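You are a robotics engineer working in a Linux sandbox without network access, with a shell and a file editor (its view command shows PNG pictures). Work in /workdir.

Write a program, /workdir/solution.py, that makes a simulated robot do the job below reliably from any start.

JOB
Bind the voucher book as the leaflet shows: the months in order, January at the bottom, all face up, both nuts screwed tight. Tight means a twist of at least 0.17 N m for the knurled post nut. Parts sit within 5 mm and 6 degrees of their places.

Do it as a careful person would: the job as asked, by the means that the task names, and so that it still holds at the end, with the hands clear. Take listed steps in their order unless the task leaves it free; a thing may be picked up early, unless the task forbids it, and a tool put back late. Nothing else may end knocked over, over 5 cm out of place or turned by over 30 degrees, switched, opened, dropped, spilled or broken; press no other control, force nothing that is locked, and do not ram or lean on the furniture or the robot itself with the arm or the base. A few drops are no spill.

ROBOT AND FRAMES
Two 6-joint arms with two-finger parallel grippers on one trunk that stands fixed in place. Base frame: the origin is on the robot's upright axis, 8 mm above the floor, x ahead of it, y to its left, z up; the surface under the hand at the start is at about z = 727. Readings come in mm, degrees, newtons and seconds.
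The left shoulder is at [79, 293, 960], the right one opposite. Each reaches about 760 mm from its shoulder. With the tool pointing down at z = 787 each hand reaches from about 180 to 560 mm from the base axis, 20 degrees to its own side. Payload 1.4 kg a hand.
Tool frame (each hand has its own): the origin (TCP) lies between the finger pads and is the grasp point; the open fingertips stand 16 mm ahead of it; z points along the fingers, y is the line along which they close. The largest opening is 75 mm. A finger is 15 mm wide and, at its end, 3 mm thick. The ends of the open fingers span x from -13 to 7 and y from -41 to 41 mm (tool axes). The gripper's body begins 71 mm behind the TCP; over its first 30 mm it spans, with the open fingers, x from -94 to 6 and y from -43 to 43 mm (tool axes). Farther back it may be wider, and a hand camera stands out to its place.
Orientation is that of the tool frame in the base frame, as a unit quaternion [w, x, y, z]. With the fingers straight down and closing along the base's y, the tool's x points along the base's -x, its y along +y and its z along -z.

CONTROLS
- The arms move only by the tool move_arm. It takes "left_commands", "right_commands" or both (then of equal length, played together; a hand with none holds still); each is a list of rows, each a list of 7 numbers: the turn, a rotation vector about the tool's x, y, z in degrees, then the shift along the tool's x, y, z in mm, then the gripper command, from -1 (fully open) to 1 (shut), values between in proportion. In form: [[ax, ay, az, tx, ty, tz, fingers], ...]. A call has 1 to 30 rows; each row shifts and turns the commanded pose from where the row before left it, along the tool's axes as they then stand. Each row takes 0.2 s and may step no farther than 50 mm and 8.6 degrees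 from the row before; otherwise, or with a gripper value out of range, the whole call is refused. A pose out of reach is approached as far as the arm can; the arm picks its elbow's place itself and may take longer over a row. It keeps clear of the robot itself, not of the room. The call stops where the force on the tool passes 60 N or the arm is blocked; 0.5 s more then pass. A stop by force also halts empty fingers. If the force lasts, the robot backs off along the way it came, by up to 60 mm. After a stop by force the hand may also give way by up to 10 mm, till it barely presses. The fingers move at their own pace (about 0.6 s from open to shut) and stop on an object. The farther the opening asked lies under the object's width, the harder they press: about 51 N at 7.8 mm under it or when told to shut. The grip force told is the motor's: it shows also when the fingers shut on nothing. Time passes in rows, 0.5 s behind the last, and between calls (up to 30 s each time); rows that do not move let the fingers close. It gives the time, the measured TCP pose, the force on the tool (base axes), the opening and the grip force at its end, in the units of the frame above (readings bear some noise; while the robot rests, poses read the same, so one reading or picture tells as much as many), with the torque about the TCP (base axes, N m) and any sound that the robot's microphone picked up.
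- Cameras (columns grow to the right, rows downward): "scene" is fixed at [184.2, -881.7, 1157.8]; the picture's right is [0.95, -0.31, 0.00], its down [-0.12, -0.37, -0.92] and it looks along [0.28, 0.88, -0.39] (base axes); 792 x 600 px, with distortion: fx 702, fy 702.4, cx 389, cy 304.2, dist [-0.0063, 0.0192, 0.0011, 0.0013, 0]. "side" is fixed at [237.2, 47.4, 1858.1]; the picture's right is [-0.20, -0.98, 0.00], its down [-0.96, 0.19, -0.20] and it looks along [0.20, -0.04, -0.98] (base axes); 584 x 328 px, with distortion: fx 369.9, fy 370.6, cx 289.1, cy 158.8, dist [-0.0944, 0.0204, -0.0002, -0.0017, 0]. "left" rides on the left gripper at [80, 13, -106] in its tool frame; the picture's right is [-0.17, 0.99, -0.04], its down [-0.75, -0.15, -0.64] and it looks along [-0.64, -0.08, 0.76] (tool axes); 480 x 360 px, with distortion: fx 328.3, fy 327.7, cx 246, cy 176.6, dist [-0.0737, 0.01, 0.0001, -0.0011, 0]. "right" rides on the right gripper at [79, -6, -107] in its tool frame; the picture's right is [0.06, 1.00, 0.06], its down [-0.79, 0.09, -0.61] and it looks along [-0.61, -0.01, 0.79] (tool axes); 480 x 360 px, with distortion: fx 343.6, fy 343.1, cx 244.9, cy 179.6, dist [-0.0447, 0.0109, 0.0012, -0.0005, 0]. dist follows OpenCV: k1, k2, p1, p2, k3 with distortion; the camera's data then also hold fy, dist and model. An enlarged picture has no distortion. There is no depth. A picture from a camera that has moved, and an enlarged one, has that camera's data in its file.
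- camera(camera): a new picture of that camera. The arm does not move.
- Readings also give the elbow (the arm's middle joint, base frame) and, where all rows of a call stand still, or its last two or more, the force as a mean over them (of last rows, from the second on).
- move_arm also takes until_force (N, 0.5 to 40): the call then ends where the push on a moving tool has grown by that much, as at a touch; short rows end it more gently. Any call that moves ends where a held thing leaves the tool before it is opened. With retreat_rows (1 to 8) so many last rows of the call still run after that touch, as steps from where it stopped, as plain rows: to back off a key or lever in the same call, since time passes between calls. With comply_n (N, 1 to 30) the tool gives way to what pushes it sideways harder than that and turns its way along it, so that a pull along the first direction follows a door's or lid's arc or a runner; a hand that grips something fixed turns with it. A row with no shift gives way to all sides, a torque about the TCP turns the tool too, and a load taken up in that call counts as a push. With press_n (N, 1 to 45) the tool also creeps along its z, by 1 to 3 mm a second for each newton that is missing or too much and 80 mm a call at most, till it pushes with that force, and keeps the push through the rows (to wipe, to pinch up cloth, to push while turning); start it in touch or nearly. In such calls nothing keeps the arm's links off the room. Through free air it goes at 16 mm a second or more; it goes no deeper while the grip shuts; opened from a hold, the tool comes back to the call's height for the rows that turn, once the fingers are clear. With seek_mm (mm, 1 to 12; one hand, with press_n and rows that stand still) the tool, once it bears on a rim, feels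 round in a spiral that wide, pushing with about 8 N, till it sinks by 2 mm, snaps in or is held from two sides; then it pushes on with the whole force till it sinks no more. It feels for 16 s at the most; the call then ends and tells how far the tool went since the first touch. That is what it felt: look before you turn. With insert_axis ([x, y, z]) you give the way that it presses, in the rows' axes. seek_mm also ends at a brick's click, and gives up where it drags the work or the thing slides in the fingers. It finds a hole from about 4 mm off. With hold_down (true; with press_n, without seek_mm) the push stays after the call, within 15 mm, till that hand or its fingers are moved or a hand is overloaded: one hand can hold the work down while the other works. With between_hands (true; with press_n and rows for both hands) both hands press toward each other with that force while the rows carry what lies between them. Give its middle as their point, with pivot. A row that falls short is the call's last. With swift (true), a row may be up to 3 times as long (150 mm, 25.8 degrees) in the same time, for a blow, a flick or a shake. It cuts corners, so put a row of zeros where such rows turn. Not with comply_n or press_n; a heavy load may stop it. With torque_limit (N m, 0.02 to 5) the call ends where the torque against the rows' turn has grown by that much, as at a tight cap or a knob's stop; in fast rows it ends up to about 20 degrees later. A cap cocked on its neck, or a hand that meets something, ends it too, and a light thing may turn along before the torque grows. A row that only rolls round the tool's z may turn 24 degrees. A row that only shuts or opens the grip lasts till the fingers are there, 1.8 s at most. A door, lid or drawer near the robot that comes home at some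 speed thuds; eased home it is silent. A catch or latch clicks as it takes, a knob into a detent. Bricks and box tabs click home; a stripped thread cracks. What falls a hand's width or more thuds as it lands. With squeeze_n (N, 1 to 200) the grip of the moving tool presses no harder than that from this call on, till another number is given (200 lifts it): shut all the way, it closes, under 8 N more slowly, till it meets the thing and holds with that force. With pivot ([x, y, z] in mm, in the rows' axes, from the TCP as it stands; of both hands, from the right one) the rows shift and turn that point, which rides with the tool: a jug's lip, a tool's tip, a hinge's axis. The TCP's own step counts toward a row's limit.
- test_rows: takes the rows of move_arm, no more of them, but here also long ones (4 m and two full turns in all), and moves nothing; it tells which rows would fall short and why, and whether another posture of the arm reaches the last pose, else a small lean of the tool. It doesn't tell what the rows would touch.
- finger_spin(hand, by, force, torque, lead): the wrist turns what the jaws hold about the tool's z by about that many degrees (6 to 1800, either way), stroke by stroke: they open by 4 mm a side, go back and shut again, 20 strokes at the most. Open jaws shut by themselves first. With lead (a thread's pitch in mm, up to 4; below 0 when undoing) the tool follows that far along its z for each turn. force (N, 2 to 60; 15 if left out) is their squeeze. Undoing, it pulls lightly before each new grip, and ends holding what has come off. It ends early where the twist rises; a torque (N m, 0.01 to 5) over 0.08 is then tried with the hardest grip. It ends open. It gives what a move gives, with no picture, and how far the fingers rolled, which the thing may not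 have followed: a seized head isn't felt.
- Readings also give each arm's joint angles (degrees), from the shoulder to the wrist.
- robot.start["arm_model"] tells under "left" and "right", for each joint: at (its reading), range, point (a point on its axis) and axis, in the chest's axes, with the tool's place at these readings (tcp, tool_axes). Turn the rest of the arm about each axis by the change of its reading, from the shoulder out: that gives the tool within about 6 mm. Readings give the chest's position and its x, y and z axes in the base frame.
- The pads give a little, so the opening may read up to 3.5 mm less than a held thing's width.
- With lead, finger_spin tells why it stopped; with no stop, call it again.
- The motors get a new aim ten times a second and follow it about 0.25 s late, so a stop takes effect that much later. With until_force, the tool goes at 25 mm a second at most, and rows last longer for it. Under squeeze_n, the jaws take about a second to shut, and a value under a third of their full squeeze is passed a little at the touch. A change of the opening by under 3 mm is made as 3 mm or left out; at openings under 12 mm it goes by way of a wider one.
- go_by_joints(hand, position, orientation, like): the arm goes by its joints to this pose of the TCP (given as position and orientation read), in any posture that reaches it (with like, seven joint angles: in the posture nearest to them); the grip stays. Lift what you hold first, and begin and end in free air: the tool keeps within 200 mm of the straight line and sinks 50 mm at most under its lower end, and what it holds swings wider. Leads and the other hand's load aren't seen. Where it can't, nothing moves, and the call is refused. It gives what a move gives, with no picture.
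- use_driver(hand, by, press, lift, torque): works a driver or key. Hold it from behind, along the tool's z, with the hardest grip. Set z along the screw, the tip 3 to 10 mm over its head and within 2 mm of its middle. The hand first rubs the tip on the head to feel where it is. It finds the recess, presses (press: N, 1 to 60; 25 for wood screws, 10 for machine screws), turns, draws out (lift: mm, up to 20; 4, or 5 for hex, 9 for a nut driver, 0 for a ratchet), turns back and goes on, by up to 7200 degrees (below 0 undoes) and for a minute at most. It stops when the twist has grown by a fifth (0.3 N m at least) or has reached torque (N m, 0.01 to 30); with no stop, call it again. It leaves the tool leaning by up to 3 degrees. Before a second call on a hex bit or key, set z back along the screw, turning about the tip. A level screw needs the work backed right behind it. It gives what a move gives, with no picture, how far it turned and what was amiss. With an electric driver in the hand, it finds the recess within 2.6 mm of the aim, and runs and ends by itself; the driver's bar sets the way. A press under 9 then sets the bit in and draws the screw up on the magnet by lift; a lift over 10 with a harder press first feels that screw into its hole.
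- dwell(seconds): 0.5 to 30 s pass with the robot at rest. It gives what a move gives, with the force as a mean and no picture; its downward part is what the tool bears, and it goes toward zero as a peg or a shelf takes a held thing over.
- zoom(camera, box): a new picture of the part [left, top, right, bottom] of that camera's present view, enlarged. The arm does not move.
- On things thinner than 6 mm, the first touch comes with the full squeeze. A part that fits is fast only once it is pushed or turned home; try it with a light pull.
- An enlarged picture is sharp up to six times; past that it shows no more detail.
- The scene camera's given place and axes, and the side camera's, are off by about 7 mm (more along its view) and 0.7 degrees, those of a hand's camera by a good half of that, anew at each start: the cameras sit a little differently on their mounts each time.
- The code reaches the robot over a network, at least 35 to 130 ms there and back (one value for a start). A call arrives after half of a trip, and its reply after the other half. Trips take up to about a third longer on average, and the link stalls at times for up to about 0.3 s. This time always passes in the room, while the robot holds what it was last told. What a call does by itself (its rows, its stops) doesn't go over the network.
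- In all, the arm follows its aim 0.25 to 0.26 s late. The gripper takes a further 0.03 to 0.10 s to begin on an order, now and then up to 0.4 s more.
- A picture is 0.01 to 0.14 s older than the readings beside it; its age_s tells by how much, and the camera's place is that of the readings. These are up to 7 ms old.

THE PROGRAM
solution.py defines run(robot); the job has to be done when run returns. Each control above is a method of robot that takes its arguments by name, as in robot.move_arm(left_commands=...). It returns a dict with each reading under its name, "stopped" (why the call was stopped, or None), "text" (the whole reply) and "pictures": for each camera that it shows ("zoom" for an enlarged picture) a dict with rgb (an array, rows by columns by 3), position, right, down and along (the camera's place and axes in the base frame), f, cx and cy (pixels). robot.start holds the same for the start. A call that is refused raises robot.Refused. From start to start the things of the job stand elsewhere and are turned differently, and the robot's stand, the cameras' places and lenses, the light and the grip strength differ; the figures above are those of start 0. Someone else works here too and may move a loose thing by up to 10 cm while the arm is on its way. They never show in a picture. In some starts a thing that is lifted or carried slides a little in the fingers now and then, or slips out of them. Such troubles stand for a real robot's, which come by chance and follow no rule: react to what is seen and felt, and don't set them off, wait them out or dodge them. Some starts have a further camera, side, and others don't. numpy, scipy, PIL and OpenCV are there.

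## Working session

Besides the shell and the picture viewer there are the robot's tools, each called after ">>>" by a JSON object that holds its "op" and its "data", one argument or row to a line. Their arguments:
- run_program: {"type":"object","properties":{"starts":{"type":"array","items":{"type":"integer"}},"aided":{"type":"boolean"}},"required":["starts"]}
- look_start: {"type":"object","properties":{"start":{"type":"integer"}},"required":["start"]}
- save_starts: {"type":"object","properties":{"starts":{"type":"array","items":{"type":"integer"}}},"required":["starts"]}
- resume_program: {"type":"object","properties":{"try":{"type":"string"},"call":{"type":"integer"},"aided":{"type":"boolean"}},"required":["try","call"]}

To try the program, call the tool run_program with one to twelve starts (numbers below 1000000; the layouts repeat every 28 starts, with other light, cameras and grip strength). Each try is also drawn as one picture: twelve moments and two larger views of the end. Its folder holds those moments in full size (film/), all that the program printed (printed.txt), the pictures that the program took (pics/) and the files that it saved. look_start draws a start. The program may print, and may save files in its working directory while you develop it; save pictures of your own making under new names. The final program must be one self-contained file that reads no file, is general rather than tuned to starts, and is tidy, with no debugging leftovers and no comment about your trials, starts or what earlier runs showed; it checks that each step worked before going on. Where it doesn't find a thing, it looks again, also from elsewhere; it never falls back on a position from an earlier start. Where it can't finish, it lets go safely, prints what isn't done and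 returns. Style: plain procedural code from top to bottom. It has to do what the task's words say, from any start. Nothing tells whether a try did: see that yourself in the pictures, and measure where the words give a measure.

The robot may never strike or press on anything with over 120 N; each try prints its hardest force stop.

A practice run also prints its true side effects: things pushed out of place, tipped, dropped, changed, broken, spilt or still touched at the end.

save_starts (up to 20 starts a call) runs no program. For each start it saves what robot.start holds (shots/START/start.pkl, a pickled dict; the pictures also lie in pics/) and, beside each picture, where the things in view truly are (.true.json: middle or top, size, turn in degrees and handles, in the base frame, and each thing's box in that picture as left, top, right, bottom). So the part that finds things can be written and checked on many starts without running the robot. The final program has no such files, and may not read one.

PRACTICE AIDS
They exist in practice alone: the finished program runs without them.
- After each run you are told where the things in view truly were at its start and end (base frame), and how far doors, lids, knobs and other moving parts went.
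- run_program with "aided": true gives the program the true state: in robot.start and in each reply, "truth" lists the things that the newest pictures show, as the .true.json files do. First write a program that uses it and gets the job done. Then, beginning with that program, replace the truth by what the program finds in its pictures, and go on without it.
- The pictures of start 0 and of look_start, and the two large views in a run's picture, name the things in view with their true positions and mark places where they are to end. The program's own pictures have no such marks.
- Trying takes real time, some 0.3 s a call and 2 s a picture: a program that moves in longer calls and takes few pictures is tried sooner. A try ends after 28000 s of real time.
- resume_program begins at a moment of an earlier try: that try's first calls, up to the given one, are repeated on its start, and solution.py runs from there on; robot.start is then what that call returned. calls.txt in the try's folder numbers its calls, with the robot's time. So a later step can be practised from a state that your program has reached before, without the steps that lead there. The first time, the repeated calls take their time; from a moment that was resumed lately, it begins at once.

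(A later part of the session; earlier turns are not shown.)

```bash
cd /workdir && cat src/c_vision.py src/d_survey.py src/e_parts.py
```

```text
# ---------------------------------------------------------------- pictures

def given_camera(picture):
    axes = np.array([picture["right"], picture["down"], picture["along"]]).T
    return frame(Rotation.from_matrix(axes).as_matrix(), picture["position"])


def pixels(picture, points):
    """Projects points that are given in the camera's frame."""
    depth = np.maximum(points[..., 2], 1.0)
    x, y = points[..., 0] / depth, points[..., 1] / depth
    k1, k2, p1, p2, k3 = picture.get("dist", np.zeros(5))
    rr = np.minimum(x * x + y * y, 2.0)
    gain = 1 + rr * (k1 + rr * (k2 + rr * k3)) + np.clip(2 * (p1 * y + p2 * x), -0.1, 0.1)
    return np.stack([picture["f"] * (x * gain + p2 * rr) + picture["cx"],
                     picture.get("fy", picture["f"]) * (y * gain + p1 * rr) + picture["cy"]], -1)


def project(picture, points):
    return pixels(picture, apply(inv(picture["camera"]), points))


def sample(image, places):
    flat = np.clip(places, -9, 9999).astype(np.float32).reshape(len(places), -1, 2)
    values = cv2.remap(image, flat, None, cv2.INTER_LINEAR, borderMode=cv2.BORDER_REPLICATE)
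    return values.reshape(places.shape[:-1] + image.shape[2:])


def free_view(picture, mount, gap):
    """1 where a hand's picture isn't covered by its own gripper."""
    hidden = np.zeros(picture["rgb"].shape[:2], np.uint8)
    finger = np.array([(7, 0, 16), (7, 2, 16), (-5, 0, 16), (7, 0, -62), (7, 19, -48), (7, 20, -62),
                       (-60, 0, -36), (-94, 20, -45)])
    solids = [(finger + (0, gap / 2, 0)) * (1, side, 1) for side in (-1, 1)]
    solids.append(list(itertools.product((6, -94), (-60, 60), (-64, -85))))
    for solid in solids:
        hull = cv2.convexHull(pixels(picture, apply(inv(mount), solid)).round().astype(np.int32))
        cv2.fillConvexPoly(hidden, hull, 1)
    hidden = cv2.dilate(hidden, np.ones((2 * round(picture["f"] / 110) + 1,) * 2, np.uint8))
    hidden[:3] = hidden[-3:] = hidden[:, :3] = hidden[:, -3:] = 1
    return (1 - hidden).astype(np.float32)


def register(w, picture):
    """Gives a hand's picture its calibrated camera pose and its mask."""
    arm = w[picture["hand"]]
    picture["tool"] = to_true(arm, picture["read"])
    picture["camera"] = picture["tool"] @ arm["mount"]
    picture["free"] = free_view(picture, arm["mount"], picture["gap"])
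    return picture


def snap(w, hand, box=None):
    if box is None:
        picture = dict(w["robot"].camera(camera=hand)["pictures"][hand])
    else:
        picture = dict(w["robot"].zoom(camera=hand, box=[int(edge) for edge in box])["pictures"]["zoom"])
    picture.update(hand=hand, gap=opening(w, hand), read=given_camera(picture) @ inv(w[hand]["given_mount"]),
                   tone=np.log(picture["rgb"].astype(np.float32) + 40) * 1.15)
    return register(w, picture)


def nearest(pictures, pose, count=4):
    """The pictures that show the surroundings of a pose best."""
    ring = apply(pose, [(x, y, 0) for x in (-45, 0, 45) for y in (-20, 20)])

    def worth(picture):
        return sample(picture["free"], project(picture, ring)).mean() / norm(picture["camera"][:3, 3] - pose[:3, 3]) ** 2

    return sorted(pictures, key=worth)[-count:]


def colours(pictures, pose, points):
    """The mean colour at points of a part over the pictures that show them, else NaN."""
    total, count = 0.0, 0.0
    for picture in pictures:
        places = project(picture, apply(pose, points))
        weight = (sample(picture["free"], places) > 0.99)[:, None] / norm(picture["camera"][:3, 3] - pose[:3, 3]) ** 4
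        total, count = total + weight * sample(picture["rgb"], places), count + weight
    return total / np.where(count > 0, count, np.nan)


def patch(pictures, pose, scale, xs, ys):
    """The colours seen over a rectangle of a part's top face."""
    points = [(x, y, 0) for x in np.linspace(*xs, 12) for y in np.linspace(*ys, 5)]
    values = colours(pictures, pose, np.array(points) * scale)
    values = values[~np.isnan(values[:, 0])]
    return values if len(values) >= 20 else None


# ---------------------------------------------------------------- finding parts by their outlines

def outline(kind, step=3.0):
    """Points on the edges of a top face, their outward normals, and the edge (0 to 3) or ring they lie on."""
    a, b = SIZE[kind][0] / 2, SIZE[kind][1] / 2
    boxes, rings = [(0, a)], [(centre, BORE, -1) for centre in HOLES[kind]]
    if kind == "nut":
        boxes, rings = [], [((0, 0), 3.2, -1), ((0, 0), 11.8, 1)]
    if kind == "rack":
        boxes = [(side * (a - RAIL_WIDTH / 2), RAIL_WIDTH / 2) for side in (-1, 1)]
    rows = []
    for middle, a in boxes:
        for group, (nx, ny) in enumerate(((1, 0), (-1, 0), (0, 1), (0, -1))):
            half = (b if nx else a) - 2.5
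            rows += [(middle + nx * a + ny * t, ny * b + nx * t, nx, ny, group)
                     for t in np.linspace(-half, half, int(2 * half / step) + 2)]
    for group, ((x, y), radius, sense) in enumerate(rings, 4):
        for t in np.linspace(0, 2 * np.pi, max(16, int(9 * radius / step)), endpoint=False):
            c, s = math.cos(t), math.sin(t)
            rows.append((x + radius * c, y + radius * s, sense * c, sense * s, group))
    rows = np.array(rows)
    return np.pad(rows[:, :2], ((0, 0), (0, 1))), np.pad(rows[:, 2:4], ((0, 0), (0, 1))), rows[:, 4].astype(int)


def edge_map(pictures, grid):
    """Edge directions (as doubled angles) that the pictures show on a level grid."""
    total, count = np.zeros(grid.shape[:2] + (2,), np.float32), np.full(grid.shape[:2], 1e-6, np.float32)
    for picture in pictures:
        coarse = grid[::4, ::4]
        places = project(picture, coarse).astype(np.float32)
        near = ((200 / norm(coarse - picture["camera"][:3, 3])) ** 4).astype(np.float32)
        rows, columns = np.indices(grid.shape[:2], np.float32) / 4
        places, near = (cv2.remap(m, columns, rows, cv2.INTER_LINEAR) for m in (places, near))
        weight = cv2.erode(sample(picture["free"], places), np.ones((5, 5))) * near
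        if not weight.any():
            continue
        top = cv2.GaussianBlur(sample(picture["tone"], places), (0, 0), 0.8)
        gx, gy = cv2.Sobel(top, -1, 1, 0, scale=1 / 8), cv2.Sobel(top, -1, 0, 1, scale=1 / 8)
        xx, yy, xy = (cv2.transform(m, np.ones((1, 3))) for m in (gx * gx, gy * gy, gx * gy))
        total += np.stack([xx - yy, 2 * xy], -1) * (weight / (xx + yy + 0.035 ** 2))[..., None]
        count += weight
    return cv2.GaussianBlur(total / count[..., None], (0, 0), 0.8)


def level_grid(centre, nx, ny, cell):
    xs, ys = (np.arange(-n, n + 1) * cell for n in (nx, ny))
    return np.stack(np.broadcast_arrays(xs[None, :], ys[:, None], 0.0), -1) + centre


def match(edges, points, normals, weights, half):
    """How well edge points, given in cells and at most half from their middle, match at each place of an edge map."""
    at = (points + half).round().astype(int)
    u, v, _ = normals.T
    template = np.zeros((2 * half + 1, 2 * half + 1, 2), np.float32)
    np.add.at(template, (at[:, 1], at[:, 0]), np.stack([u * u - v * v, 2 * u * v], -1) * weights[:, None])
    return cv2.matchTemplate(edges, template, cv2.TM_CCORR) / np.float32(weights.sum())


def find_tip(picture, guess, scale):
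    """The middle of a post's flat tip within 8 mm of the guess and at its height, and the score of the match."""
    eye, cell, half = picture["camera"][:3, 3], 0.16, 90
    away = bearing(guess - eye)
    rows = [(angle, 1.75, 0) for angle in range(0, 360, 10)] + [(angle, 2.9, 2) for angle in range(-90, 91, 6)]
    rows += [(angle, 2.85, depth) for angle in (-90, 90) for depth in range(3, 26)]
    normals = np.array([rot(z=away + angle)[:, 0] for angle, _, _ in rows])
    points = guess + scale * np.array([radius * n - depth * UP for n, (_, radius, depth) in zip(normals, rows)])
    points = eye + (points - eye) * ((guess[2] - eye[2]) / (points[:, 2:] - eye[2]))
    grid = level_grid(guess, half + 50, half + 50, cell)
    scores = match(edge_map([picture], grid), np.clip((points - guess) / cell, -half, half), normals,
                   np.ones(len(rows)), half)
    i, j = np.unravel_index(scores.argmax(), scores.shape)
    return grid[i + half, j + half], float(scores[i, j])


def search(pictures, kind, scale, centre, reach, yaws=None, most=3):
    """Level poses round centre at which the outline matches best, as (score, pose)."""
    cell = 1.0 if kind == "nut" else 2.0
    if yaws is None:
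        yaws = [0] if kind == "nut" else range(-180, 0, 3)
    half = int(math.hypot(*SIZE[kind][:2]) * scale / 2 / cell) + 2
    nx, ny = half + (np.broadcast_to(reach, 2) / cell).astype(int)
    grid = level_grid(centre, 2 * nx, 2 * ny, cell / 2)
    edges = np.ascontiguousarray(edge_map(pictures, grid)[::2, ::2])
    points, normals, groups = outline(kind, cell / 2)
    weights = 1 / np.sqrt(np.bincount(groups)[groups])
    best = np.full((2 * (ny - half) + 1, 2 * (nx - half) + 1), -1, np.float32)
    best_yaw = np.zeros_like(best)
    for yaw in yaws:
        score = match(edges, points @ rot(z=yaw).T * scale / cell, normals @ rot(z=yaw).T, weights, half)
        best_yaw[score > best] = yaw
        best = np.maximum(best, score)
    found = []
    while len(found) < most and best.max() > 0.2:
        i, j = np.unravel_index(best.argmax(), best.shape)
        found.append((float(best[i, j]), frame(rot(z=best_yaw[i, j]), grid[2 * (i + half), 2 * (j + half)])))
        cv2.circle(best, (int(j), int(i)), int(max(SIZE[kind][1] * 0.7, 12) / cell), 0, -1)
    return found


def edge_offsets(picture, pose, kind, scale, span):
    """For each outline point: pixels to the nearest edge, their change with the pose, and weights."""
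    points, normals, groups = outline(kind)
    points = points * scale
    view = inv(picture["camera"]) @ pose
    at = pixels(picture, apply(view, points))
    seen = sample(picture["free"], at) > 0.99
    if seen.sum() < 8:
        return None

    def moved(step):
        return pixels(picture, apply(view, points + step)) - at

    along = moved(0.1 * np.cross(UP, normals))
    along /= norm(along)[:, None] + 1e-9
    across = np.stack([along[:, 1], -along[:, 0]], -1)
    per_mm = picture["f"] / max(view[2, 3], 30)
    width = 0.6 * span * max(per_mm, 1)
    steps = np.linspace(-2.5, 2.5, 41) * max(width, 1.2)
    taps = np.where(groups < 4, 1, 0.3)[:, None, None] * np.linspace(-per_mm, per_mm, 5)[:, None] * along[:, None]
    places = (at[:, None] + steps[:, None] * across[:, None])[:, :, None] + taps[:, None]
    profile = cv2.GaussianBlur(sample(picture["tone"], places).mean(2), (21, 1), 0.6 / (steps[1] - steps[0]))
    slope = norm(np.gradient(profile, steps, axis=1))
    inner = slope[:, 1:-1]
    peaks = (inner >= slope[:, :-2]) & (inner > slope[:, 2:])
    k = (peaks * inner / (inner + 0.15) * np.exp(-0.5 * (steps[1:-1] / (1.5 * width)) ** 2)).argmax(1)
    before, peak, after = (slope[np.arange(len(k)), k + n] for n in range(3))
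    offset = steps[k + 1] + (steps[1] - steps[0]) * np.clip((after - before) / (4 * peak - 2 * before - 2 * after + 1e-9), -1, 1)
    # A side face that is too narrow to resolve draws the edge toward its middle.
    wall = (moved(-UP * SIZE[kind][2] * scale) * across).sum(1) * (((inv(view)[:3, 3] - points) * normals).sum(1) > 0)
    narrow = np.abs(wall) < 2.5
    strength = seen * peaks[np.arange(len(k)), k] * peak ** 2 / (peak ** 2 + 0.03 ** 2)
    motions = [np.radians(np.cross(axis, points)) for axis in np.eye(3)] + list(np.eye(3))
    change = np.stack([(moved(0.01 * motion) * across).sum(1) * 100 for motion in motions], 1)
    return {"offset": offset - 0.4 * wall * narrow, "change": change, "strength": strength, "seen": seen,
            "weight": strength / np.where(narrow, 1 + wall ** 2, 1.5), "group": groups,
            "width": np.full(len(k), width), "near": np.full(len(k), max(0.8, 0.5 * per_mm))}


def fit(pictures, kind, scale, start, tip=1.0, rise=2.0):
    """Moves a pose onto the edges in the pictures; tip and rise say how far it may tilt and leave its height."""
    turns = {"nut": (0.05, 0.05, 0.05), "bar": (0.2, tip, 20)}.get(kind, (tip, tip, 20))
    pose, hold = start, 1 / np.array([*turns, 30, 30, rise], float) ** 2
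    loose = 1.0 if len(pictures) == 1 else 1.8
    for span in (4, 3, 2, 1.5 * loose, loose, loose):
        views = [view for view in (edge_offsets(p, pose, kind, scale, span) for p in pictures) if view]
        if not views:
            return {"pose": start, "score": 0.0, "seen": 0.0, "groups": np.zeros(6)}
        e = {key: np.concatenate([view[key] for view in views]) for key in views[0]}
        back = difference(pose, start)
        step = np.zeros(6)
        for _ in range(4):
            weight = e["weight"] / (1 + ((e["offset"] - e["change"] @ step) / (0.7 * e["width"])) ** 2) ** 2
            firmness = e["change"].T @ (e["change"] * weight[:, None])
            step = np.linalg.solve(firmness + np.diag(hold), e["change"].T @ (weight * e["offset"]) + hold * back)
        pose = pose @ frame(rot(*step[:3]), step[3:])
    good = e["strength"] * (np.abs(e["offset"] - e["change"] @ step) < loose * e["near"])
    return {"pose": pose, "firmness": firmness, "score": good.sum() / e["seen"].sum(),
            "seen": np.any([view["seen"] for view in views], 0).mean(),
            "groups": np.bincount(e["group"], good, 6) / np.maximum(np.bincount(e["group"], e["seen"], 6), 1)}


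def print_contrast(pictures, pose, scale):
    """How much darker the month's name is than the blank band between the holes."""
    name, blank = patch(pictures, pose, scale, (-54, -28), (-6, 8)), patch(pictures, pose, scale, (-32, 20), (14, 24))
    return 0.0 if name is None or blank is None else 1 - name.mean() / (blank.mean() + 1)


def month_costs(pictures, pose, scale):
    """How badly a bundle matches each month: the colour tells the quarter, the tab's place the month in it."""
    face = patch(pictures, pose, scale, (36, 58), (-6, 11))
    tabs = [patch(pictures, pose, scale, (65.5, 71), (y - 4, y + 4)) for y in (-18, 0, 18)]
    if face is None or any(tab is None for tab in tabs):
        return np.full(12, 3.0)
    face, tabs = np.log(np.median(face, 0) + 10), np.log(np.array([np.median(tab, 0) for tab in tabs]) + 10)
    to_chroma = np.array([[1, -0.5, -0.5], [0, 0.866, -0.866]])
    costs = []
    for hue, place in itertools.product(QUARTER_HUES, range(3)):
        bare = np.delete(tabs, place, 0)
        tab, unlike = to_chroma @ (tabs[place] - bare.mean(0)), norm(to_chroma @ (bare[0] - bare[1]))
        off_hue = abs(wrap(bearing(to_chroma @ (tabs[place] + face)) - hue))
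        costs.append(off_hue / 40 + min(2.0, (unlike + 0.05) / (norm(tab) + 0.01)))
    return np.array(costs)


# ---------------------------------------------------------------- calibration

def begin(robot):
    """The state of the job: the arms' calibration and aims, the table, and where the parts are."""
    w = {"robot": robot, "reply": robot.start, "table": robot.start["chest position"][2] - 225, "scale": 1.0,
         "parts": {}, "bound": []}
    for hand in HANDS:
        read = read_pose(robot.start, hand)
        mount = inv(read) @ given_camera(robot.start["pictures"][hand])
        x, y, _ = robot.start["arm_model"][hand]["point"][0]
        w[hand] = {"base": np.array([x, y, round(robot.start["chest position"][2])]), "aim": read,
                   "gap": FULL_OPENING, "given_mount": mount, "mount": mount, "flange": np.eye(4),
                   "offset": np.zeros(6), "give": USUAL_GIVE, "usual_error": np.zeros(6), "load": None,
                   "lens": robot.start["pictures"][hand]}
    return w


def park_pose(w, hand):
    return tool_pose((280, SIDE[hand] * 410, w["table"] + 230), 180 + SIDE[hand] * 20)


def survey_poses(w, hand, nudge=0.0):
    """High poses, clear of the posts, from which a hand's camera covers its side of the table."""
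    views = ((340, 450, 205, 95, 15, 0), (500, 450, 190, 95, 20, -15), (420, 330, 230, 150, -4, 0),
             (490, 400, 185, 200, -12, 0), (500, 250, 185, 175, -12, 0), (480, 120, 185, 155, -12, 0),
             (510, 130, 190, 85, 25, -22), (440, 30, 190, 75, 15, -16), (390, 30, 190, 150, -5, 0),
             (420, -70, 195, 245, 38, 12), (450, 90, 190, 255, 20, 0), (590, 110, 200, 258, 25, 22),
             (290, 210, 205, 265, 25, 0), (430, 230, 180, 280, 30, 0), (610, 260, 195, 275, 20, 24),
             (580, 420, 195, 285, 15, 20), (400, 400, 215, 290, 15, 0))
    side = SIDE[hand]
    return [tool_pose((x - abs(nudge), side * (y + nudge), w["table"] + z), side * heading, pitch, side * lean)
            for x, y, z, heading, pitch, lean in views]


def find_mount(arm, pictures):
    """Corrects the camera's place on the hand from where it sees the open fingertips."""
    grey = np.mean([picture["rgb"].max(2) for picture in pictures], 0).astype(np.float32)
    mount, tips = arm["given_mount"], []
    ys, zs = np.meshgrid(np.arange(22, 56, 0.2), np.arange(-12, 36, 0.2))
    for side in (-1, 1):
        plane = np.stack([np.full_like(ys, 7), side * ys, zs], -1)
        view = sample(grey, pixels(pictures[0], apply(inv(mount), plane)))
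        dark = view < (np.percentile(view, 3) + np.percentile(view, 60)) / 2
        _, labels, stats, _ = cv2.connectedComponentsWithStats(dark.astype(np.uint8))
        finger = labels == 1 + (stats[1:, cv2.CC_STAT_AREA] * (stats[1:, cv2.CC_STAT_TOP] == 0)).argmax()
        end = zs[finger].max()
        tips.append(np.array([7, side * ys[finger & (zs > end - 2)].mean(), end]))
    stretch = (pictures[0]["gap"] + 3.3) / norm(tips[1] - tips[0])
    return frame(mount[:3, :3], (7, 0, 15.3) - stretch * (np.mean(tips, 0) - mount[:3, 3]))


def sighting(picture, scale, result):
    """A bundle's pose before a camera, at nominal size, and the weights with which it counts."""
    view = inv(picture["camera"]) @ result["pose"]
    view[:3, 3] /= scale
    doubt = np.linalg.inv(result["firmness"] + 1e-4 * np.eye(6)) + np.diag([0.3, 0.3, 0.15, 0.7, 0.7, 0.7]) ** 2
    return {"picture": picture, "view": view, "weights": np.linalg.cholesky(np.linalg.inv(doubt)).T}


def sightings_in(w, picture, scales, reach):
    """The bundles that one picture shows, with the camera's pose known only roughly."""
    eye, ray = picture["camera"][:3, 3], picture["camera"][:3, :3] @ (0, -0.15, 1)
    below = eye + ray * (resting(w, "bundle") - eye[2]) / ray[2]
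    matches = [(score, scale, pose) for scale in scales
               for score, pose in search([picture], "bundle", scale, below, reach, range(0, 180, 5), 5)]
    found = []
    for _, scale, pose in sorted(matches, key=lambda match: -match[0])[:8]:
        pose = max(pose, pose @ HALF_TURN, key=lambda turned: print_contrast([picture], turned, scale))
        result = fit([picture], "bundle", scale, pose, 6, 25)
        if 0.4 < result["score"] < 0.9:
            result = fit([picture], "bundle", scale, result["pose"], 6, 25)
        if result["score"] > 0.8 and result["seen"] > 0.6 and print_contrast([picture], result["pose"], scale) > 0.2:
            new = sighting(picture, scale, result)
            if all(norm(new["view"][:3, 3] - other["view"][:3, 3]) > 40 for other in found):
                found.append(new)
    return found


def calibrate(w, sightings):
    """Fits the joints' errors, the table's height and the parts' scale to bundles seen from many poses."""
    spots, owners = [], []
    for seen in sightings:
        pose = seen["picture"]["camera"] @ seen["view"]
        eye = seen["picture"]["camera"][:3, 3]
        ray = pose[:3, 3] - eye
        spot = np.r_[(eye + ray * (w["table"] + 8 - eye[2]) / ray[2])[:2], bearing(pose[:3, 0])]
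        same = [k for k, other in enumerate(spots) if norm(other[:2] - spot[:2]) < 45 and abs(wrap(other[2] - spot[2])) < 12]
        owners.append(same[0] if same else len(spots))
        if not same:
            spots.append(spot)
    spread = np.array(([1.0, 0.7, 0.7, 2.0, 2.0, 2.0] + [0.03, 0.03, 0.25, 0.4] + [0.6] * 3 + [0.8] * 3) * 2 + [15, 0.08])
    first_table, cameras = w["table"], {}

    def adopt(x):
        for hand, part in zip(HANDS, (x[:16], x[16:32])):
            w[hand].update(offset=part[:6], give=USUAL_GIVE + np.r_[0, part[6:10], 0],
                           flange=frame(rot(*part[10:13]), part[13:]))
        w["table"], w["scale"] = first_table + x[32], 1 + x[33]

    def misfit(x):
        adopt(x)
        key = x[:32].tobytes()
        if key not in cameras:
            pictures = [seen["picture"] for seen in sightings]
            cameras[key] = np.array([to_true(w[p["hand"]], p["read"]) @ w[p["hand"]]["mount"] for p in pictures])
        views = np.array([seen["view"] for seen in sightings])
        views[:, :3, 3] *= w["scale"]
        places = np.array([inv(hinge("z", yaw, (px, py, resting(w, "bundle")))) for px, py, yaw in x[34:].reshape(-1, 3)])
        off = places[owners] @ cameras[key] @ views
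        errors = np.c_[Rotation.from_matrix(off[:, :3, :3]).as_rotvec(degrees=True), off[:, :3, 3] / w["scale"]]
        return np.r_[(np.array([seen["weights"] for seen in sightings]) @ errors[..., None]).ravel(), x[:34] / spread]

    x = np.r_[np.zeros(34), np.ravel(spots)]
    for loss in ("soft_l1", "cauchy"):
        x = least_squares(misfit, x, loss=loss, f_scale=3, x_scale=np.r_[spread, np.full(3 * len(spots), 5)], max_nfev=25).x
    adopt(x)
    for hand in HANDS:
        w[hand]["usual_error"] = joint_errors(w[hand], np.array([0, 30, 45, 60, 0, 0]))
    return misfit(x)


def adjust(w, pictures):
    """Calibrates both arms from the survey's pictures, coarsely first."""
    for hand in HANDS:
        w[hand]["mount"] = find_mount(w[hand], [picture for picture in pictures if picture["hand"] == hand])
    for factors, reach, steep in (((0.9, 0.965, 1.035, 1.11), 150, 0.85), ((0.97, 1.03), 170, 0.8), ((1,), 210, 0)):
        sightings = [seen for picture in pictures if -register(w, picture)["camera"][2, 2] > steep
                     for seen in sightings_in(w, picture, w["scale"] * np.array(factors), reach)]
        if len(sightings) < 6:
            return False
        r = calibrate(w, sightings)
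        log(len(sightings), np.array([w["table"], w["scale"] * 100, np.median(abs(r)), np.percentile(abs(r), 95)]))
    for picture in pictures:
        register(w, picture)
    return True


# ---------------------------------------------------------------- knowing where the parts are

def kind_of(name):
    return "bundle" if name in MONTHS else name.split()[-1]


def post_contrast(pictures, pose, scale):
    """How clearly two upright posts stand on a back at this pose."""
    contrasts = []
    for picture, post in itertools.product(pictures, POSTS):
        axis = apply(pose, [post * (1, 1, share) * scale for share in np.linspace(0.1, 0.95, 30)])
        aside = np.cross(UP, axis[0] - picture["camera"][:3, 3])
        places = [project(picture, axis + aside * offset / norm(aside)) for offset in (-6, 0, 6)]
        left, middle, right = (sample(picture["tone"], at) for at in places)
        ridge = np.minimum(norm(middle - left), norm(middle - right)) - norm(left - right)
        contrasts += list(np.clip(ridge, 0, 0.2)[sample(picture["free"], places[1]) > 0.99])
    return np.mean(contrasts) if len(contrasts) > 10 else 0.0


def likeness(pictures, kind, pose, scale):
    """Over 1 where the face at this pose is coloured like such a part, and the right way round."""
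    if kind == "bundle":
        return print_contrast(pictures, pose, scale) / 0.2
    areas = {"cover": (((-40, 40), (-22, -3)), ((-32, 32), (5, 25))), "bar": (((-30, 30), (-4, 4)),) * 2,
             "back": (((-65, 65), (-30, 0)), ((-30, 30), (0, 30))), "nut": (((5, 9), (-4, 4)), ((-1, 1), (-1, 1)))}
    patches = [patch(pictures, pose, scale, *area) for area in areas[kind]]
    if patches[0] is None or patches[1] is None:
        return 0.0
    first, second = (np.median(values, 0) + 5 for values in patches)
    if kind == "cover":
        return min(first[1] / second[1] / 2, second[0] / second[1] / 1.25 + first[1] / second[1] / 50)
    if kind == "back":
        return min(first[0] / first[1], second[0] / second[1]) / 1.3
    if kind == "nut":
        return min(first[0] / first[2] / 1.5, first[0] / second[0] / 1.1)
    return 1.5 * first.min() / first.max()


def candidates(w, pictures, kind, centre, reach, most, yaws=None):
    """Fits of a kind of part round centre whose edges and colours are right, best first."""
    found, scale = [], w["scale"]
    for match_score, pose in search(pictures, kind, scale, centre, reach, yaws, most):
        best = nearest(pictures, pose)
        if yaws is None and kind in ("bundle", "cover"):
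            pose = max(pose, pose @ HALF_TURN, key=lambda turned: likeness(best, kind, turned, scale))
        if yaws is None and kind == "back":
            pose = max(pose, pose @ HALF_TURN, key=lambda turned: post_contrast(best, turned, scale))
        result = fit(best, kind, scale, pose, 3 if kind in ("cover", "bar") else 1, 3)
        if result["score"] > 0.55 and result["seen"] > 0.45 and likeness(best, kind, result["pose"], scale) > 1:
            found.append(dict(result, merit=result["score"] + match_score, pictures=best))
    return sorted(found, key=lambda result: -result["merit"])


def covered(w, parts, point):
    """Whether a point lies over or under one of the parts."""
    return any((np.abs(apply(inv(pose), point)[:2]) < corners(kind_of(name), w["scale"])[0, :2]).all()
               for name, pose in parts.items() if name != "rack")


def find_parts(w, pictures, names):
    """The poses of those of the named parts that the survey's pictures show."""
    parts, scale = {}, w["scale"]

    def anywhere(kind, most, lifts=(0,)):
        found = [result for lift in lifts
                 for result in candidates(w, pictures, kind, (520, 30, resting(w, kind) + lift), (350, 620), most)]
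        return sorted((r for r in found if not covered(w, parts, r["pose"][:3, 3])), key=lambda r: -r["merit"])

    on_rack = (0, SIZE["rack"][2] * scale)
    for name, lifts in (("back", (0,)), ("cover", on_rack)):
        if name in names:
            parts.update(zip([name], (result["pose"] for result in anywhere(name, 6, lifts))))
    months, found = [name for name in MONTHS if name in names], anywhere("bundle", 18)
    if months and found:
        costs = np.array([month_costs(r["pictures"], r["pose"], scale) + 3 * (1.6 - r["merit"]) for r in found])
        costs = np.minimum(costs[:, [MONTHS.index(name) for name in months]], 3)
        log("month costs", costs[linear_sum_assignment(costs)], len(found))
        parts.update({months[j]: found[i]["pose"] for i, j in zip(*linear_sum_assignment(costs)) if costs[i, j] < 3})
    if "bar" in names:
        parts.update(zip(["bar"], (result["pose"] for result in anywhere("bar", 20, on_rack))))
    parts.update(zip([name for name in NUTS if name in names], (result["pose"] for result in anywhere("nut", 8))))
    return parts


def rack_under(w, parts):
    """The pose of the rack, with y away from the robot, from the cover or the bar that lies on it; or None."""
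    for name, offset in (("cover", 22), ("bar", -43)):
        if name in parts and parts[name][2, 3] > resting(w, name) + 6:
            pose = levelled(parts[name], resting(w, "rack"))
            return (pose if pose[0, 1] > 0 else pose @ HALF_TURN) @ frame(None, (0, offset * w["scale"], 0))
    return None
```

```bash
cd /workdir && cat src/f_room.py src/g_plan.py
```

```text
# ---------------------------------------------------------------- keeping clear

def stack_height(w):
    return sum(SIZE[kind_of(name)][2] for name in w["bound"] if name not in NUTS)


def blocks(w, name):
    """A part as boxes, each given by its lowest and its highest corner, at nominal size."""
    length, width, height = SIZE[kind_of(name)]
    a, b = length / 2, width / 2
    if name == "rack":
        return [((-a, -b, -height), (RAIL_WIDTH - a, b, 0)), ((a - RAIL_WIDTH, -b, -height), (a, b, 0)),
                ((-a, -6, -height), (a, 6, -4))]
    spans = [((-a, -b, -height), (a, b, 0))]
    if name in MONTHS:
        y = 18 * (MONTHS.index(name) % 3 - 1)
        spans.append(((a, y - 8, -height), (a + 12, y + 8, 0)))
    if name == "back":
        spans += [((x - 7, y - 7, 0), (x + 7, y + 7, z + 4)) for x, y, z in POSTS]
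        spans.append(((-66, -29, 0), (75, 29, stack_height(w))))
    return spans


def room(w, *without):
    """The boxes of all other parts: the matrices that lead into them, their half sizes and their owners."""
    boxes = [(inv(pose @ frame(None, np.add(low, high) * w["scale"] / 2)), np.subtract(high, low) * w["scale"] / 2, name)
             for name, pose in w["parts"].items() if name not in without for low, high in blocks(w, name)]
    return [np.array(column) for column in zip((frame(None, (0, 0, 0)), np.zeros(3), "floor"), *boxes)]


def distances(boxes, pose, balls):
    """From each box to the nearest of some balls (x, y, z, radius) that ride on a pose."""
    into, halves, _ = boxes
    beyond = np.abs(apply(pose, balls[:, :3]) @ into[:, :3, :3].transpose(0, 2, 1) + into[:, None, :3, 3]) - halves[:, None]
    return (norm(np.maximum(beyond, 0)) + np.minimum(beyond.max(2), 0) - balls[:, 3]).min(1)


@functools.lru_cache(None)
def hand_balls(gap):
    balls = [(x, y, -75, 14) for x in (-80, -56, -32, -8) for y in (-36, -12, 12, 36)]
    balls += [(-44, 0, z, radius) for z, radius in ((-105, 36), (-135, 36), (-170, 48))]
    balls += [(x, 0, -115, 12) for x in range(0, 80, 12)] + [(92, y, -116, 19) for y in (-8, 8)]
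    for z, side in itertools.product((14.5, 11, 7, 2, -4, -11, -19, -28, -38, -52), (-1, 1)):
        radius = np.interp(z, (-48, -14, 16), (19, 5, 3)) / 2
        rear = np.interp(z, (-45, -32, -5, 16), (-94, -61, -25, -4.5)) + 1.4 * radius
        balls += [(x, side * (gap / 2 + radius), z, radius)
                  for x in np.linspace(rear, 7 - radius, 2 + int(-rear / (4 + radius)))]
    return np.array(balls)


def part_balls(w, name):
    length, width, height = SIZE[kind_of(name)]
    xs = np.linspace(-length / 2, length / 2 + 12 * (name in MONTHS), 2 + length // 10)
    ys = np.linspace(-width / 2, width / 2, 2 + width // 10)
    return np.array([(x, y, 2 - height, 0) for x in xs for y in ys]) * w["scale"]


def clearance(w, hand, boxes, pose, gap):
    """How far a hand at this pose, and what it holds, is from the boxes and the table."""
    bodies = [(pose, hand_balls(round(gap)))]
    if w[hand]["load"]:
        bodies.append((pose @ w[hand]["held"], part_balls(w, w[hand]["load"])))
    return min(min(distances(boxes, at, balls).min(), (apply(at, balls[:, :3])[:, 2] - balls[:, 3]).min() - w["table"])
               for at, balls in bodies)


def raised(arm, pose, z):
    """The pose lifted to a height, and drawn in or out as far as the reach demands."""
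    inward = (arm["base"] - pose[:3, 3]) * (1, 1, 0)
    options = [shifted(pose, UP * max(0, z - pose[2, 3]) + inward * step / norm(inward))
               for step in (0, 10, 20, -20, 35, -40, 50, 70, -70)]
    return max(options, key=lambda option: min(2, slack(arm, option)))


def travel(w, hand, goal, gap=None):
    """Goes to a pose in free air by the lowest way that keeps clear."""
    arm, start, boxes = w[hand], aimed(w, hand), room(w, w[hand]["load"])
    gaps = (opening(w, hand), opening(w, hand) if gap is None else gap)
    needed = min(12, clearance(w, hand, boxes, start, gaps[0]) - 1, clearance(w, hand, boxes, goal, gaps[1]) - 1)
    ways = []
    for height in (0, 70, 120, 175, 230):
        stops = [start, raised(arm, start, w["table"] + height), raised(arm, goal, w["table"] + height), goal]
        way = [pose for a, b in zip(stops, stops[1:]) if not np.allclose(a, b) for pose in swing(arm, a, b, 20)]
        ways.append((min(clearance(w, hand, boxes, pose, gaps[1]) for pose in way + [goal]), way))
        if ways[-1][0] >= needed:
            break
    follow(w, hand, max(ways, key=lambda rated: rated[0])[1][:-1] + [goal], gap)
    trim(w, hand)


def use(w, hand):
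    """Parks the other arm."""
    other = HANDS[hand == "left"]
    if norm(aimed(w, other)[:3, 3] - park_pose(w, other)[:3, 3]) > 30:
        travel(w, other, park_pose(w, other))


# ---------------------------------------------------------------- planning

def grasp(w, kind, heading, pitch, along=0.0, lean=0.0):
    """The tool's pose on a part, with the fingertips as low as its underside."""
    pose = tool_pose((0, 0, 0), heading, 0, lean) @ frame(rot(y=pitch))
    pinch = apply(pose, (0, 0, 12))
    lowest = apply(pose, [(x, y * SIZE[kind][1], 16) for x in (-4.5, 7) for y in (-0.5, 0.5)])[:, 2].min()
    return shifted(pose, rot(z=heading) @ (along * w["scale"], 0, 0) - (*pinch[:2], lowest + SIZE[kind][2] * w["scale"]))


def binding_grasps(w, kind):
    """The grasps by which a part is put on the posts, with the camera looking down on it."""
    if kind == "nut":
        return [grasp(w, kind, heading, 0) @ frame(None, (0, 0, -4)) for heading in range(0, 360, 30)]
    return [grasp(w, kind, heading, 25, -10) for heading in ((0, 180) if kind == "bar" else (0,))]


def carrying_grasps(w, kind):
    """The grasps by which a part may be moved on the table, surest first."""
    if kind == "back":
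        height = max(85, stack_height(w) + 18) * w["scale"]
        return [tool_pose((x * w["scale"], y * w["scale"], height), heading, pitch)
                for pitch in (-30, -45, -10) for heading in (-100, -80, -125, -55, 90) for x, y, _ in POSTS]
    if kind == "nut":
        return [grasp(w, kind, heading, pitch) for pitch in (0, -20, -40) for heading in range(0, 360, 30)]
    ways = [(0, 0, 0), (15, 0, 0), (-15, 0, 0), (25, 0, 0), (-28, 0, 0), (0, -22, 0), (0, 22, 0), (-28, 15, 0),
            (-41, 15, 0), (-43, 30, 0)]
    if kind == "bar":
        ways += [(pitch, along, side * 10) for pitch, along in ((0, 0), (-28, 0), (-40, 20)) for side in (-1, 1)]
    return [grasp(w, kind, heading, *way) for way in ways for heading in (0, 180)]


def spread(w, kind):
    """How wide the fingers open round a part."""
    return 36 if kind == "back" else round(min(FULL_OPENING, SIZE[kind][1] * w["scale"] + 15))


def in_reach(arm, tool):
    return min(slack(arm, tool), slack(arm, shifted(tool, LIFT * UP)))


def can_grip(w, hand, name, tool, boxes, margin=0):
    return (in_reach(w[hand], tool) > 3 + margin
            and distances(boxes, tool, hand_balls(spread(w, kind_of(name)))).min() > 1 + 0.7 * margin)


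def suits_binding(w, book, margin=0):
    """Whether the binding hand can thread parts and turn nuts on a back at this pose."""
    arm, top, grip = w[BINDER], shifted(book, POSTS[0, 2] * w["scale"] * UP), binding_grasps(w, "bundle")[0]
    tools = [top @ frame(rot(z=turn), step) @ grip for turn, step in ((0, (0, 0, -50)), (0, (0, 0, 30)), (-15, (35, 0, 20)), (0, (0, -55, 20)))]
    tools += [nut_pose(w, tip + 35 * UP) for tip in apply(book, POSTS * w["scale"])]
    return all(slack(arm, tool) > 2 + margin for tool in tools)


def nut_pose(w, position, turn=0.0):
    return tool_pose(position, bearing(w[BINDER]["base"] - position) + turn)


def free_spots(w, name, rating, suits):
    """Poses on the table, lowest rating first, that suit and leave room round the part."""
    boxes, balls, z = room(w, name), part_balls(w, name), resting(w, kind_of(name))
    spots = [hinge("z", yaw, (x, y, z)) for y in range(-360, 390, 30) for x in range(280 + abs(y) // 5, 600, 25)
             for yaw in range(-180, 180, 15)]
    for spot in sorted(spots, key=rating):
        if suits(spot) and distances(boxes, spot, balls).min() > 14:
            yield spot


def plan_carry(w, hand, name, rating, suits):
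    """A grasp and a free spot for moving a part with this hand, or None."""
    pose, boxes = w["parts"][name], room(w, name)
    grips = [grip for grip in carrying_grasps(w, kind_of(name)) if can_grip(w, hand, name, pose @ grip, boxes)]
    for grip in grips[:6]:
        for spot in free_spots(w, name, rating, lambda spot: can_grip(w, hand, name, spot @ grip, boxes, 5) and suits(spot)):
            return grip, spot
    return None


def plan_handover(w, hand, name, grips):
    """A move after which the binding hand can take the part by one of these grasps."""
    pose, boxes = w["parts"][name], room(w, name)

    def effort(spot):
        from_book = norm(spot[:3, 3] - w["parts"]["back"][:3, 3])
        return norm(spot[:3, 3] - pose[:3, 3]) + abs(rotvec(inv(pose) @ spot)[2]) - min(from_book, 180)

    return plan_carry(w, hand, name, effort,
                      lambda spot: any(can_grip(w, BINDER, name, spot @ grip, boxes, 10) for grip in grips))


def plan_book(w, hand):
    """A move that brings the back well within the binding hand's reach and away from the other parts."""
    boxes, balls = room(w, "back"), part_balls(w, "back")

    def hindrance(spot):
        if not -135 < bearing(spot[:3, 0]) < -45 or spot[1, 3] < 0:
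            return 1000
        return spot[0, 3] + 0.9 * abs(spot[1, 3] - 240) - 2 * min(40, distances(boxes, spot, balls).min())

    return plan_carry(w, hand, "back", hindrance, lambda spot: suits_binding(w, spot, 8))


def plan_aside(w, hand, name, other):
    """A move that takes a part out of the way of another one."""
    pose, keep_off = w["parts"][name], np.array([w["parts"][other][:2, 3], w["parts"]["back"][:2, 3], (430, -40)])

    def effort(spot):
        crowding = np.maximum(0, 220 - norm(keep_off - spot[:2, 3])).sum()
        return norm(spot[:3, 3] - pose[:3, 3]) + abs(rotvec(inv(pose) @ spot)[2]) + 3 * crowding

    return plan_carry(w, hand, name, effort, lambda spot: norm(spot[:3, 3] - pose[:3, 3]) > 50)


def blade(w, hand, point, normal, depth, lean):
    """The pose at which the shut fingers, leaning outward, touch an upright face at a point of its foot."""
    side = 1 if lean > 0 else -1
    pose = tool_pose(point, bearing(point - w[hand]["base"]) - 90 * side, 0, lean) @ frame(None, (0, -3 * side, -16))
    balls = hand_balls(0)
    centres = apply(pose, balls[:, :3]) - point
    low = centres[:, 2] - balls[:, 3] < depth
    return shifted(pose, -normal * (centres[low] @ normal - balls[low, 3]).min())


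def on_rack(w, name):
    pose, rack = w["parts"][name], w["parts"].get("rack")
    return (rack is not None and name in ("cover", "bar") and pose[2, 3] > resting(w, name) + 4 - tilt(pose)
            and abs(apply(inv(rack), pose[:3, 3])[1]) < 60 * w["scale"] and norm(pose[:3, 3] - rack[:3, 3]) < 100)


def pushes(w, name):
    """Ways to push a part: the point and the normal of the touch, in its frame, and the poses that it runs through."""
    kind, scale = kind_of(name), w["scale"]
    a, b, height = np.array(SIZE[kind]) * scale / (2, 2, 1)
    pose = levelled(w["parts"][name], w["parts"][name][2, 3])
    if on_rack(w, name):
        rack = w["parts"]["rack"]
        far = np.sign(pose[:3, 1] @ rack[:3, 1])
        x = np.clip(apply(inv(pose), rack[:3, 3])[0], -8, 8)
        yield (np.array([x, far * b, 1 - 0.9 * height]), np.array([0, far, 0]),
               [shifted(pose, -rack[:3, 1] * step) for step in range(0, 150, 10)])
        return
    touches = [((x * a, side * b), (0, side)) for side in (-1, 1) for x in (0, -0.2, 0.2, -0.45, 0.45, -0.75, 0.75)]
    touches += [((side * a, y * b), (side, 0)) for side in (-1, 1) for y in ((0,) if b < 20 else (-0.6, 0, 0.6))
                if side < 0 or name not in MONTHS or abs(y * b / 18 - (MONTHS.index(name) % 3 - 1)) > 0.5]
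    for (point, normal), slant in itertools.product(touches, (0, -28, 28)):
        point, normal = np.r_[point, -height], np.r_[normal, 0]
        force = rot(z=slant) @ -normal
        spin = np.cross(point, force)[2] / (0.55 * math.hypot(a, b)) ** 2
        share = 10 / norm(force + np.cross(spin * UP, point))
        step = hinge("z", math.degrees(spin * share), force * share)
        yield point, normal, list(itertools.accumulate([pose] + [step] * (6 if normal[0] else 11), np.matmul))


def plan_push(w, hand, name, bold):
    """The tool's way for a push that brings a part nearer or frees it, and where that leaves it; or None.

    A bold push may nudge other parts.
    """
    kind, boxes, balls, arm = kind_of(name), room(w, name), part_balls(w, name), w[hand]
    grips, racked = carrying_grasps(w, kind), on_rack(w, name)
    others = room(w, name, "rack") if racked else boxes
    far_grips = [grasp(w, kind, heading, *way) for heading in (0, 180) for way in ((0, 0), (-41, 15))]

    def settled(pose):
        rests = racked and apply(inv(w["parts"]["rack"]), pose[:3, 3])[1] > -43 * w["scale"]
        return levelled(pose, resting(w, kind) + rests * SIZE["rack"][2] * w["scale"])

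    def trouble(pose):
        beyond = 18 - max(slack(w[h], shifted(pose @ grip, LIFT * UP)) for h in HANDS for grip in far_grips)
        remote = min(norm(pose[:2, 3] - w[h]["base"][:2]) for h in HANDS) - 660
        return max(0, beyond) + 4 * max(0, remote) + max(0, 14 - distances(others, pose, balls).min())

    start = settled(w["parts"][name])
    tightest, now, options = min(3, distances(others, start, balls).min() - 0.5), trouble(start), []
    for point, normal, poses in pushes(w, name):
        touches = 0
        for count, pose in enumerate(map(settled, poses[1:]), 2):
            touches += distances(others, pose, balls).min() < tightest
            if touches > 3 * bold or pose[0, 3] < 280:
                break
            fallen = pose[2, 3] < start[2, 3] - 1
            if count > 2 and not (fallen and distances(boxes, pose, balls).min() < 0):
                cost = trouble(pose) + count / 2 + 3 * touches + 50 * (fallen and kind == "bar")
                options.append((cost, point, normal, poses[:count], pose))
    plans = []
    for cost, point, normal, poses, end in sorted(options, key=lambda option: option[0]):
        if len(plans) >= 12 or cost > now + 40:
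            break
        path = [(apply(pose, point), pose[:3, :3] @ normal) for pose in [poses[0] @ frame(None, 7 * normal)] + poses]
        for lean in (side * lean for lean in (15, 25, 35, 42, 48, 52, 55) for side in (1, -1)):
            if in_reach(arm, blade(w, hand, *path[0], -point[2], lean)) < 0:
                continue
            way = [blade(w, hand, *touch, -point[2], lean) for touch in path]
            if (all(slack(arm, tool) > 0 for tool in way)
                    and all(distances(others, tool, hand_balls(0)).min() > 1 for tool in way[:2 if bold else None])):
                grippable = any(can_grip(w, h, name, end @ grip, boxes, 6) for h in HANDS for grip in grips)
                plans.append((cost - 45 * grippable, way, end))
                break
    best = min(plans, key=lambda plan: plan[0], default=None)
    return best[1:] if best and best[0] < now else None


def steps(w, name, hands):
    """What could be done next toward binding a part, best first: the deed, the hand, the part and the plan, or None."""
    kind, pose, boxes = kind_of(name), w["parts"][name], room(w, name)
    hands = sorted(hands, key=lambda hand: norm(pose[:3, 3] - w[hand]["base"]))
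    if name == "back":
        yield from (("carry", hand, name, plan_book(w, hand)) for hand in sorted(hands, key=lambda hand: hand != BINDER))
    else:
        grips = [grip for grip in binding_grasps(w, kind) if can_grip(w, BINDER, name, pose @ grip, boxes)]
        if grips and BINDER in hands:
            yield "bind", BINDER, name, [min(grips, key=lambda grip: abs(joints(w[BINDER], pose @ grip)[0][5]))]
        for grips in (binding_grasps(w, kind), [grasp(w, kind, 0, pitch) for pitch in (0, -28)]):
            yield from (("carry", hand, name, plan_handover(w, hand, name, grips)) for hand in hands)
        yield from (("push", hand, name, plan_push(w, hand, name, False)) for hand in hands)
    neighbours = boxes[2][distances(boxes, pose, part_balls(w, name)).argsort()]
    neighbours = [other for other in dict.fromkeys(neighbours.tolist()) if other in ORDER][:3]
    if name != "back":
        yield from (("push", hand, name, plan_push(w, hand, name, True)) for hand in hands)
    yield from (("carry", hand, other, plan_aside(w, hand, other, name)) for other in neighbours for hand in hands)
    yield from (("push", hand, other, plan_push(w, hand, other, False)) for other in neighbours for hand in hands)


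def next_step(w, name, hands=HANDS):
    for step in steps(w, name, hands):
        if step[-1]:
            return step
    raise RuntimeError(f"there is no way to get at {name}")
```

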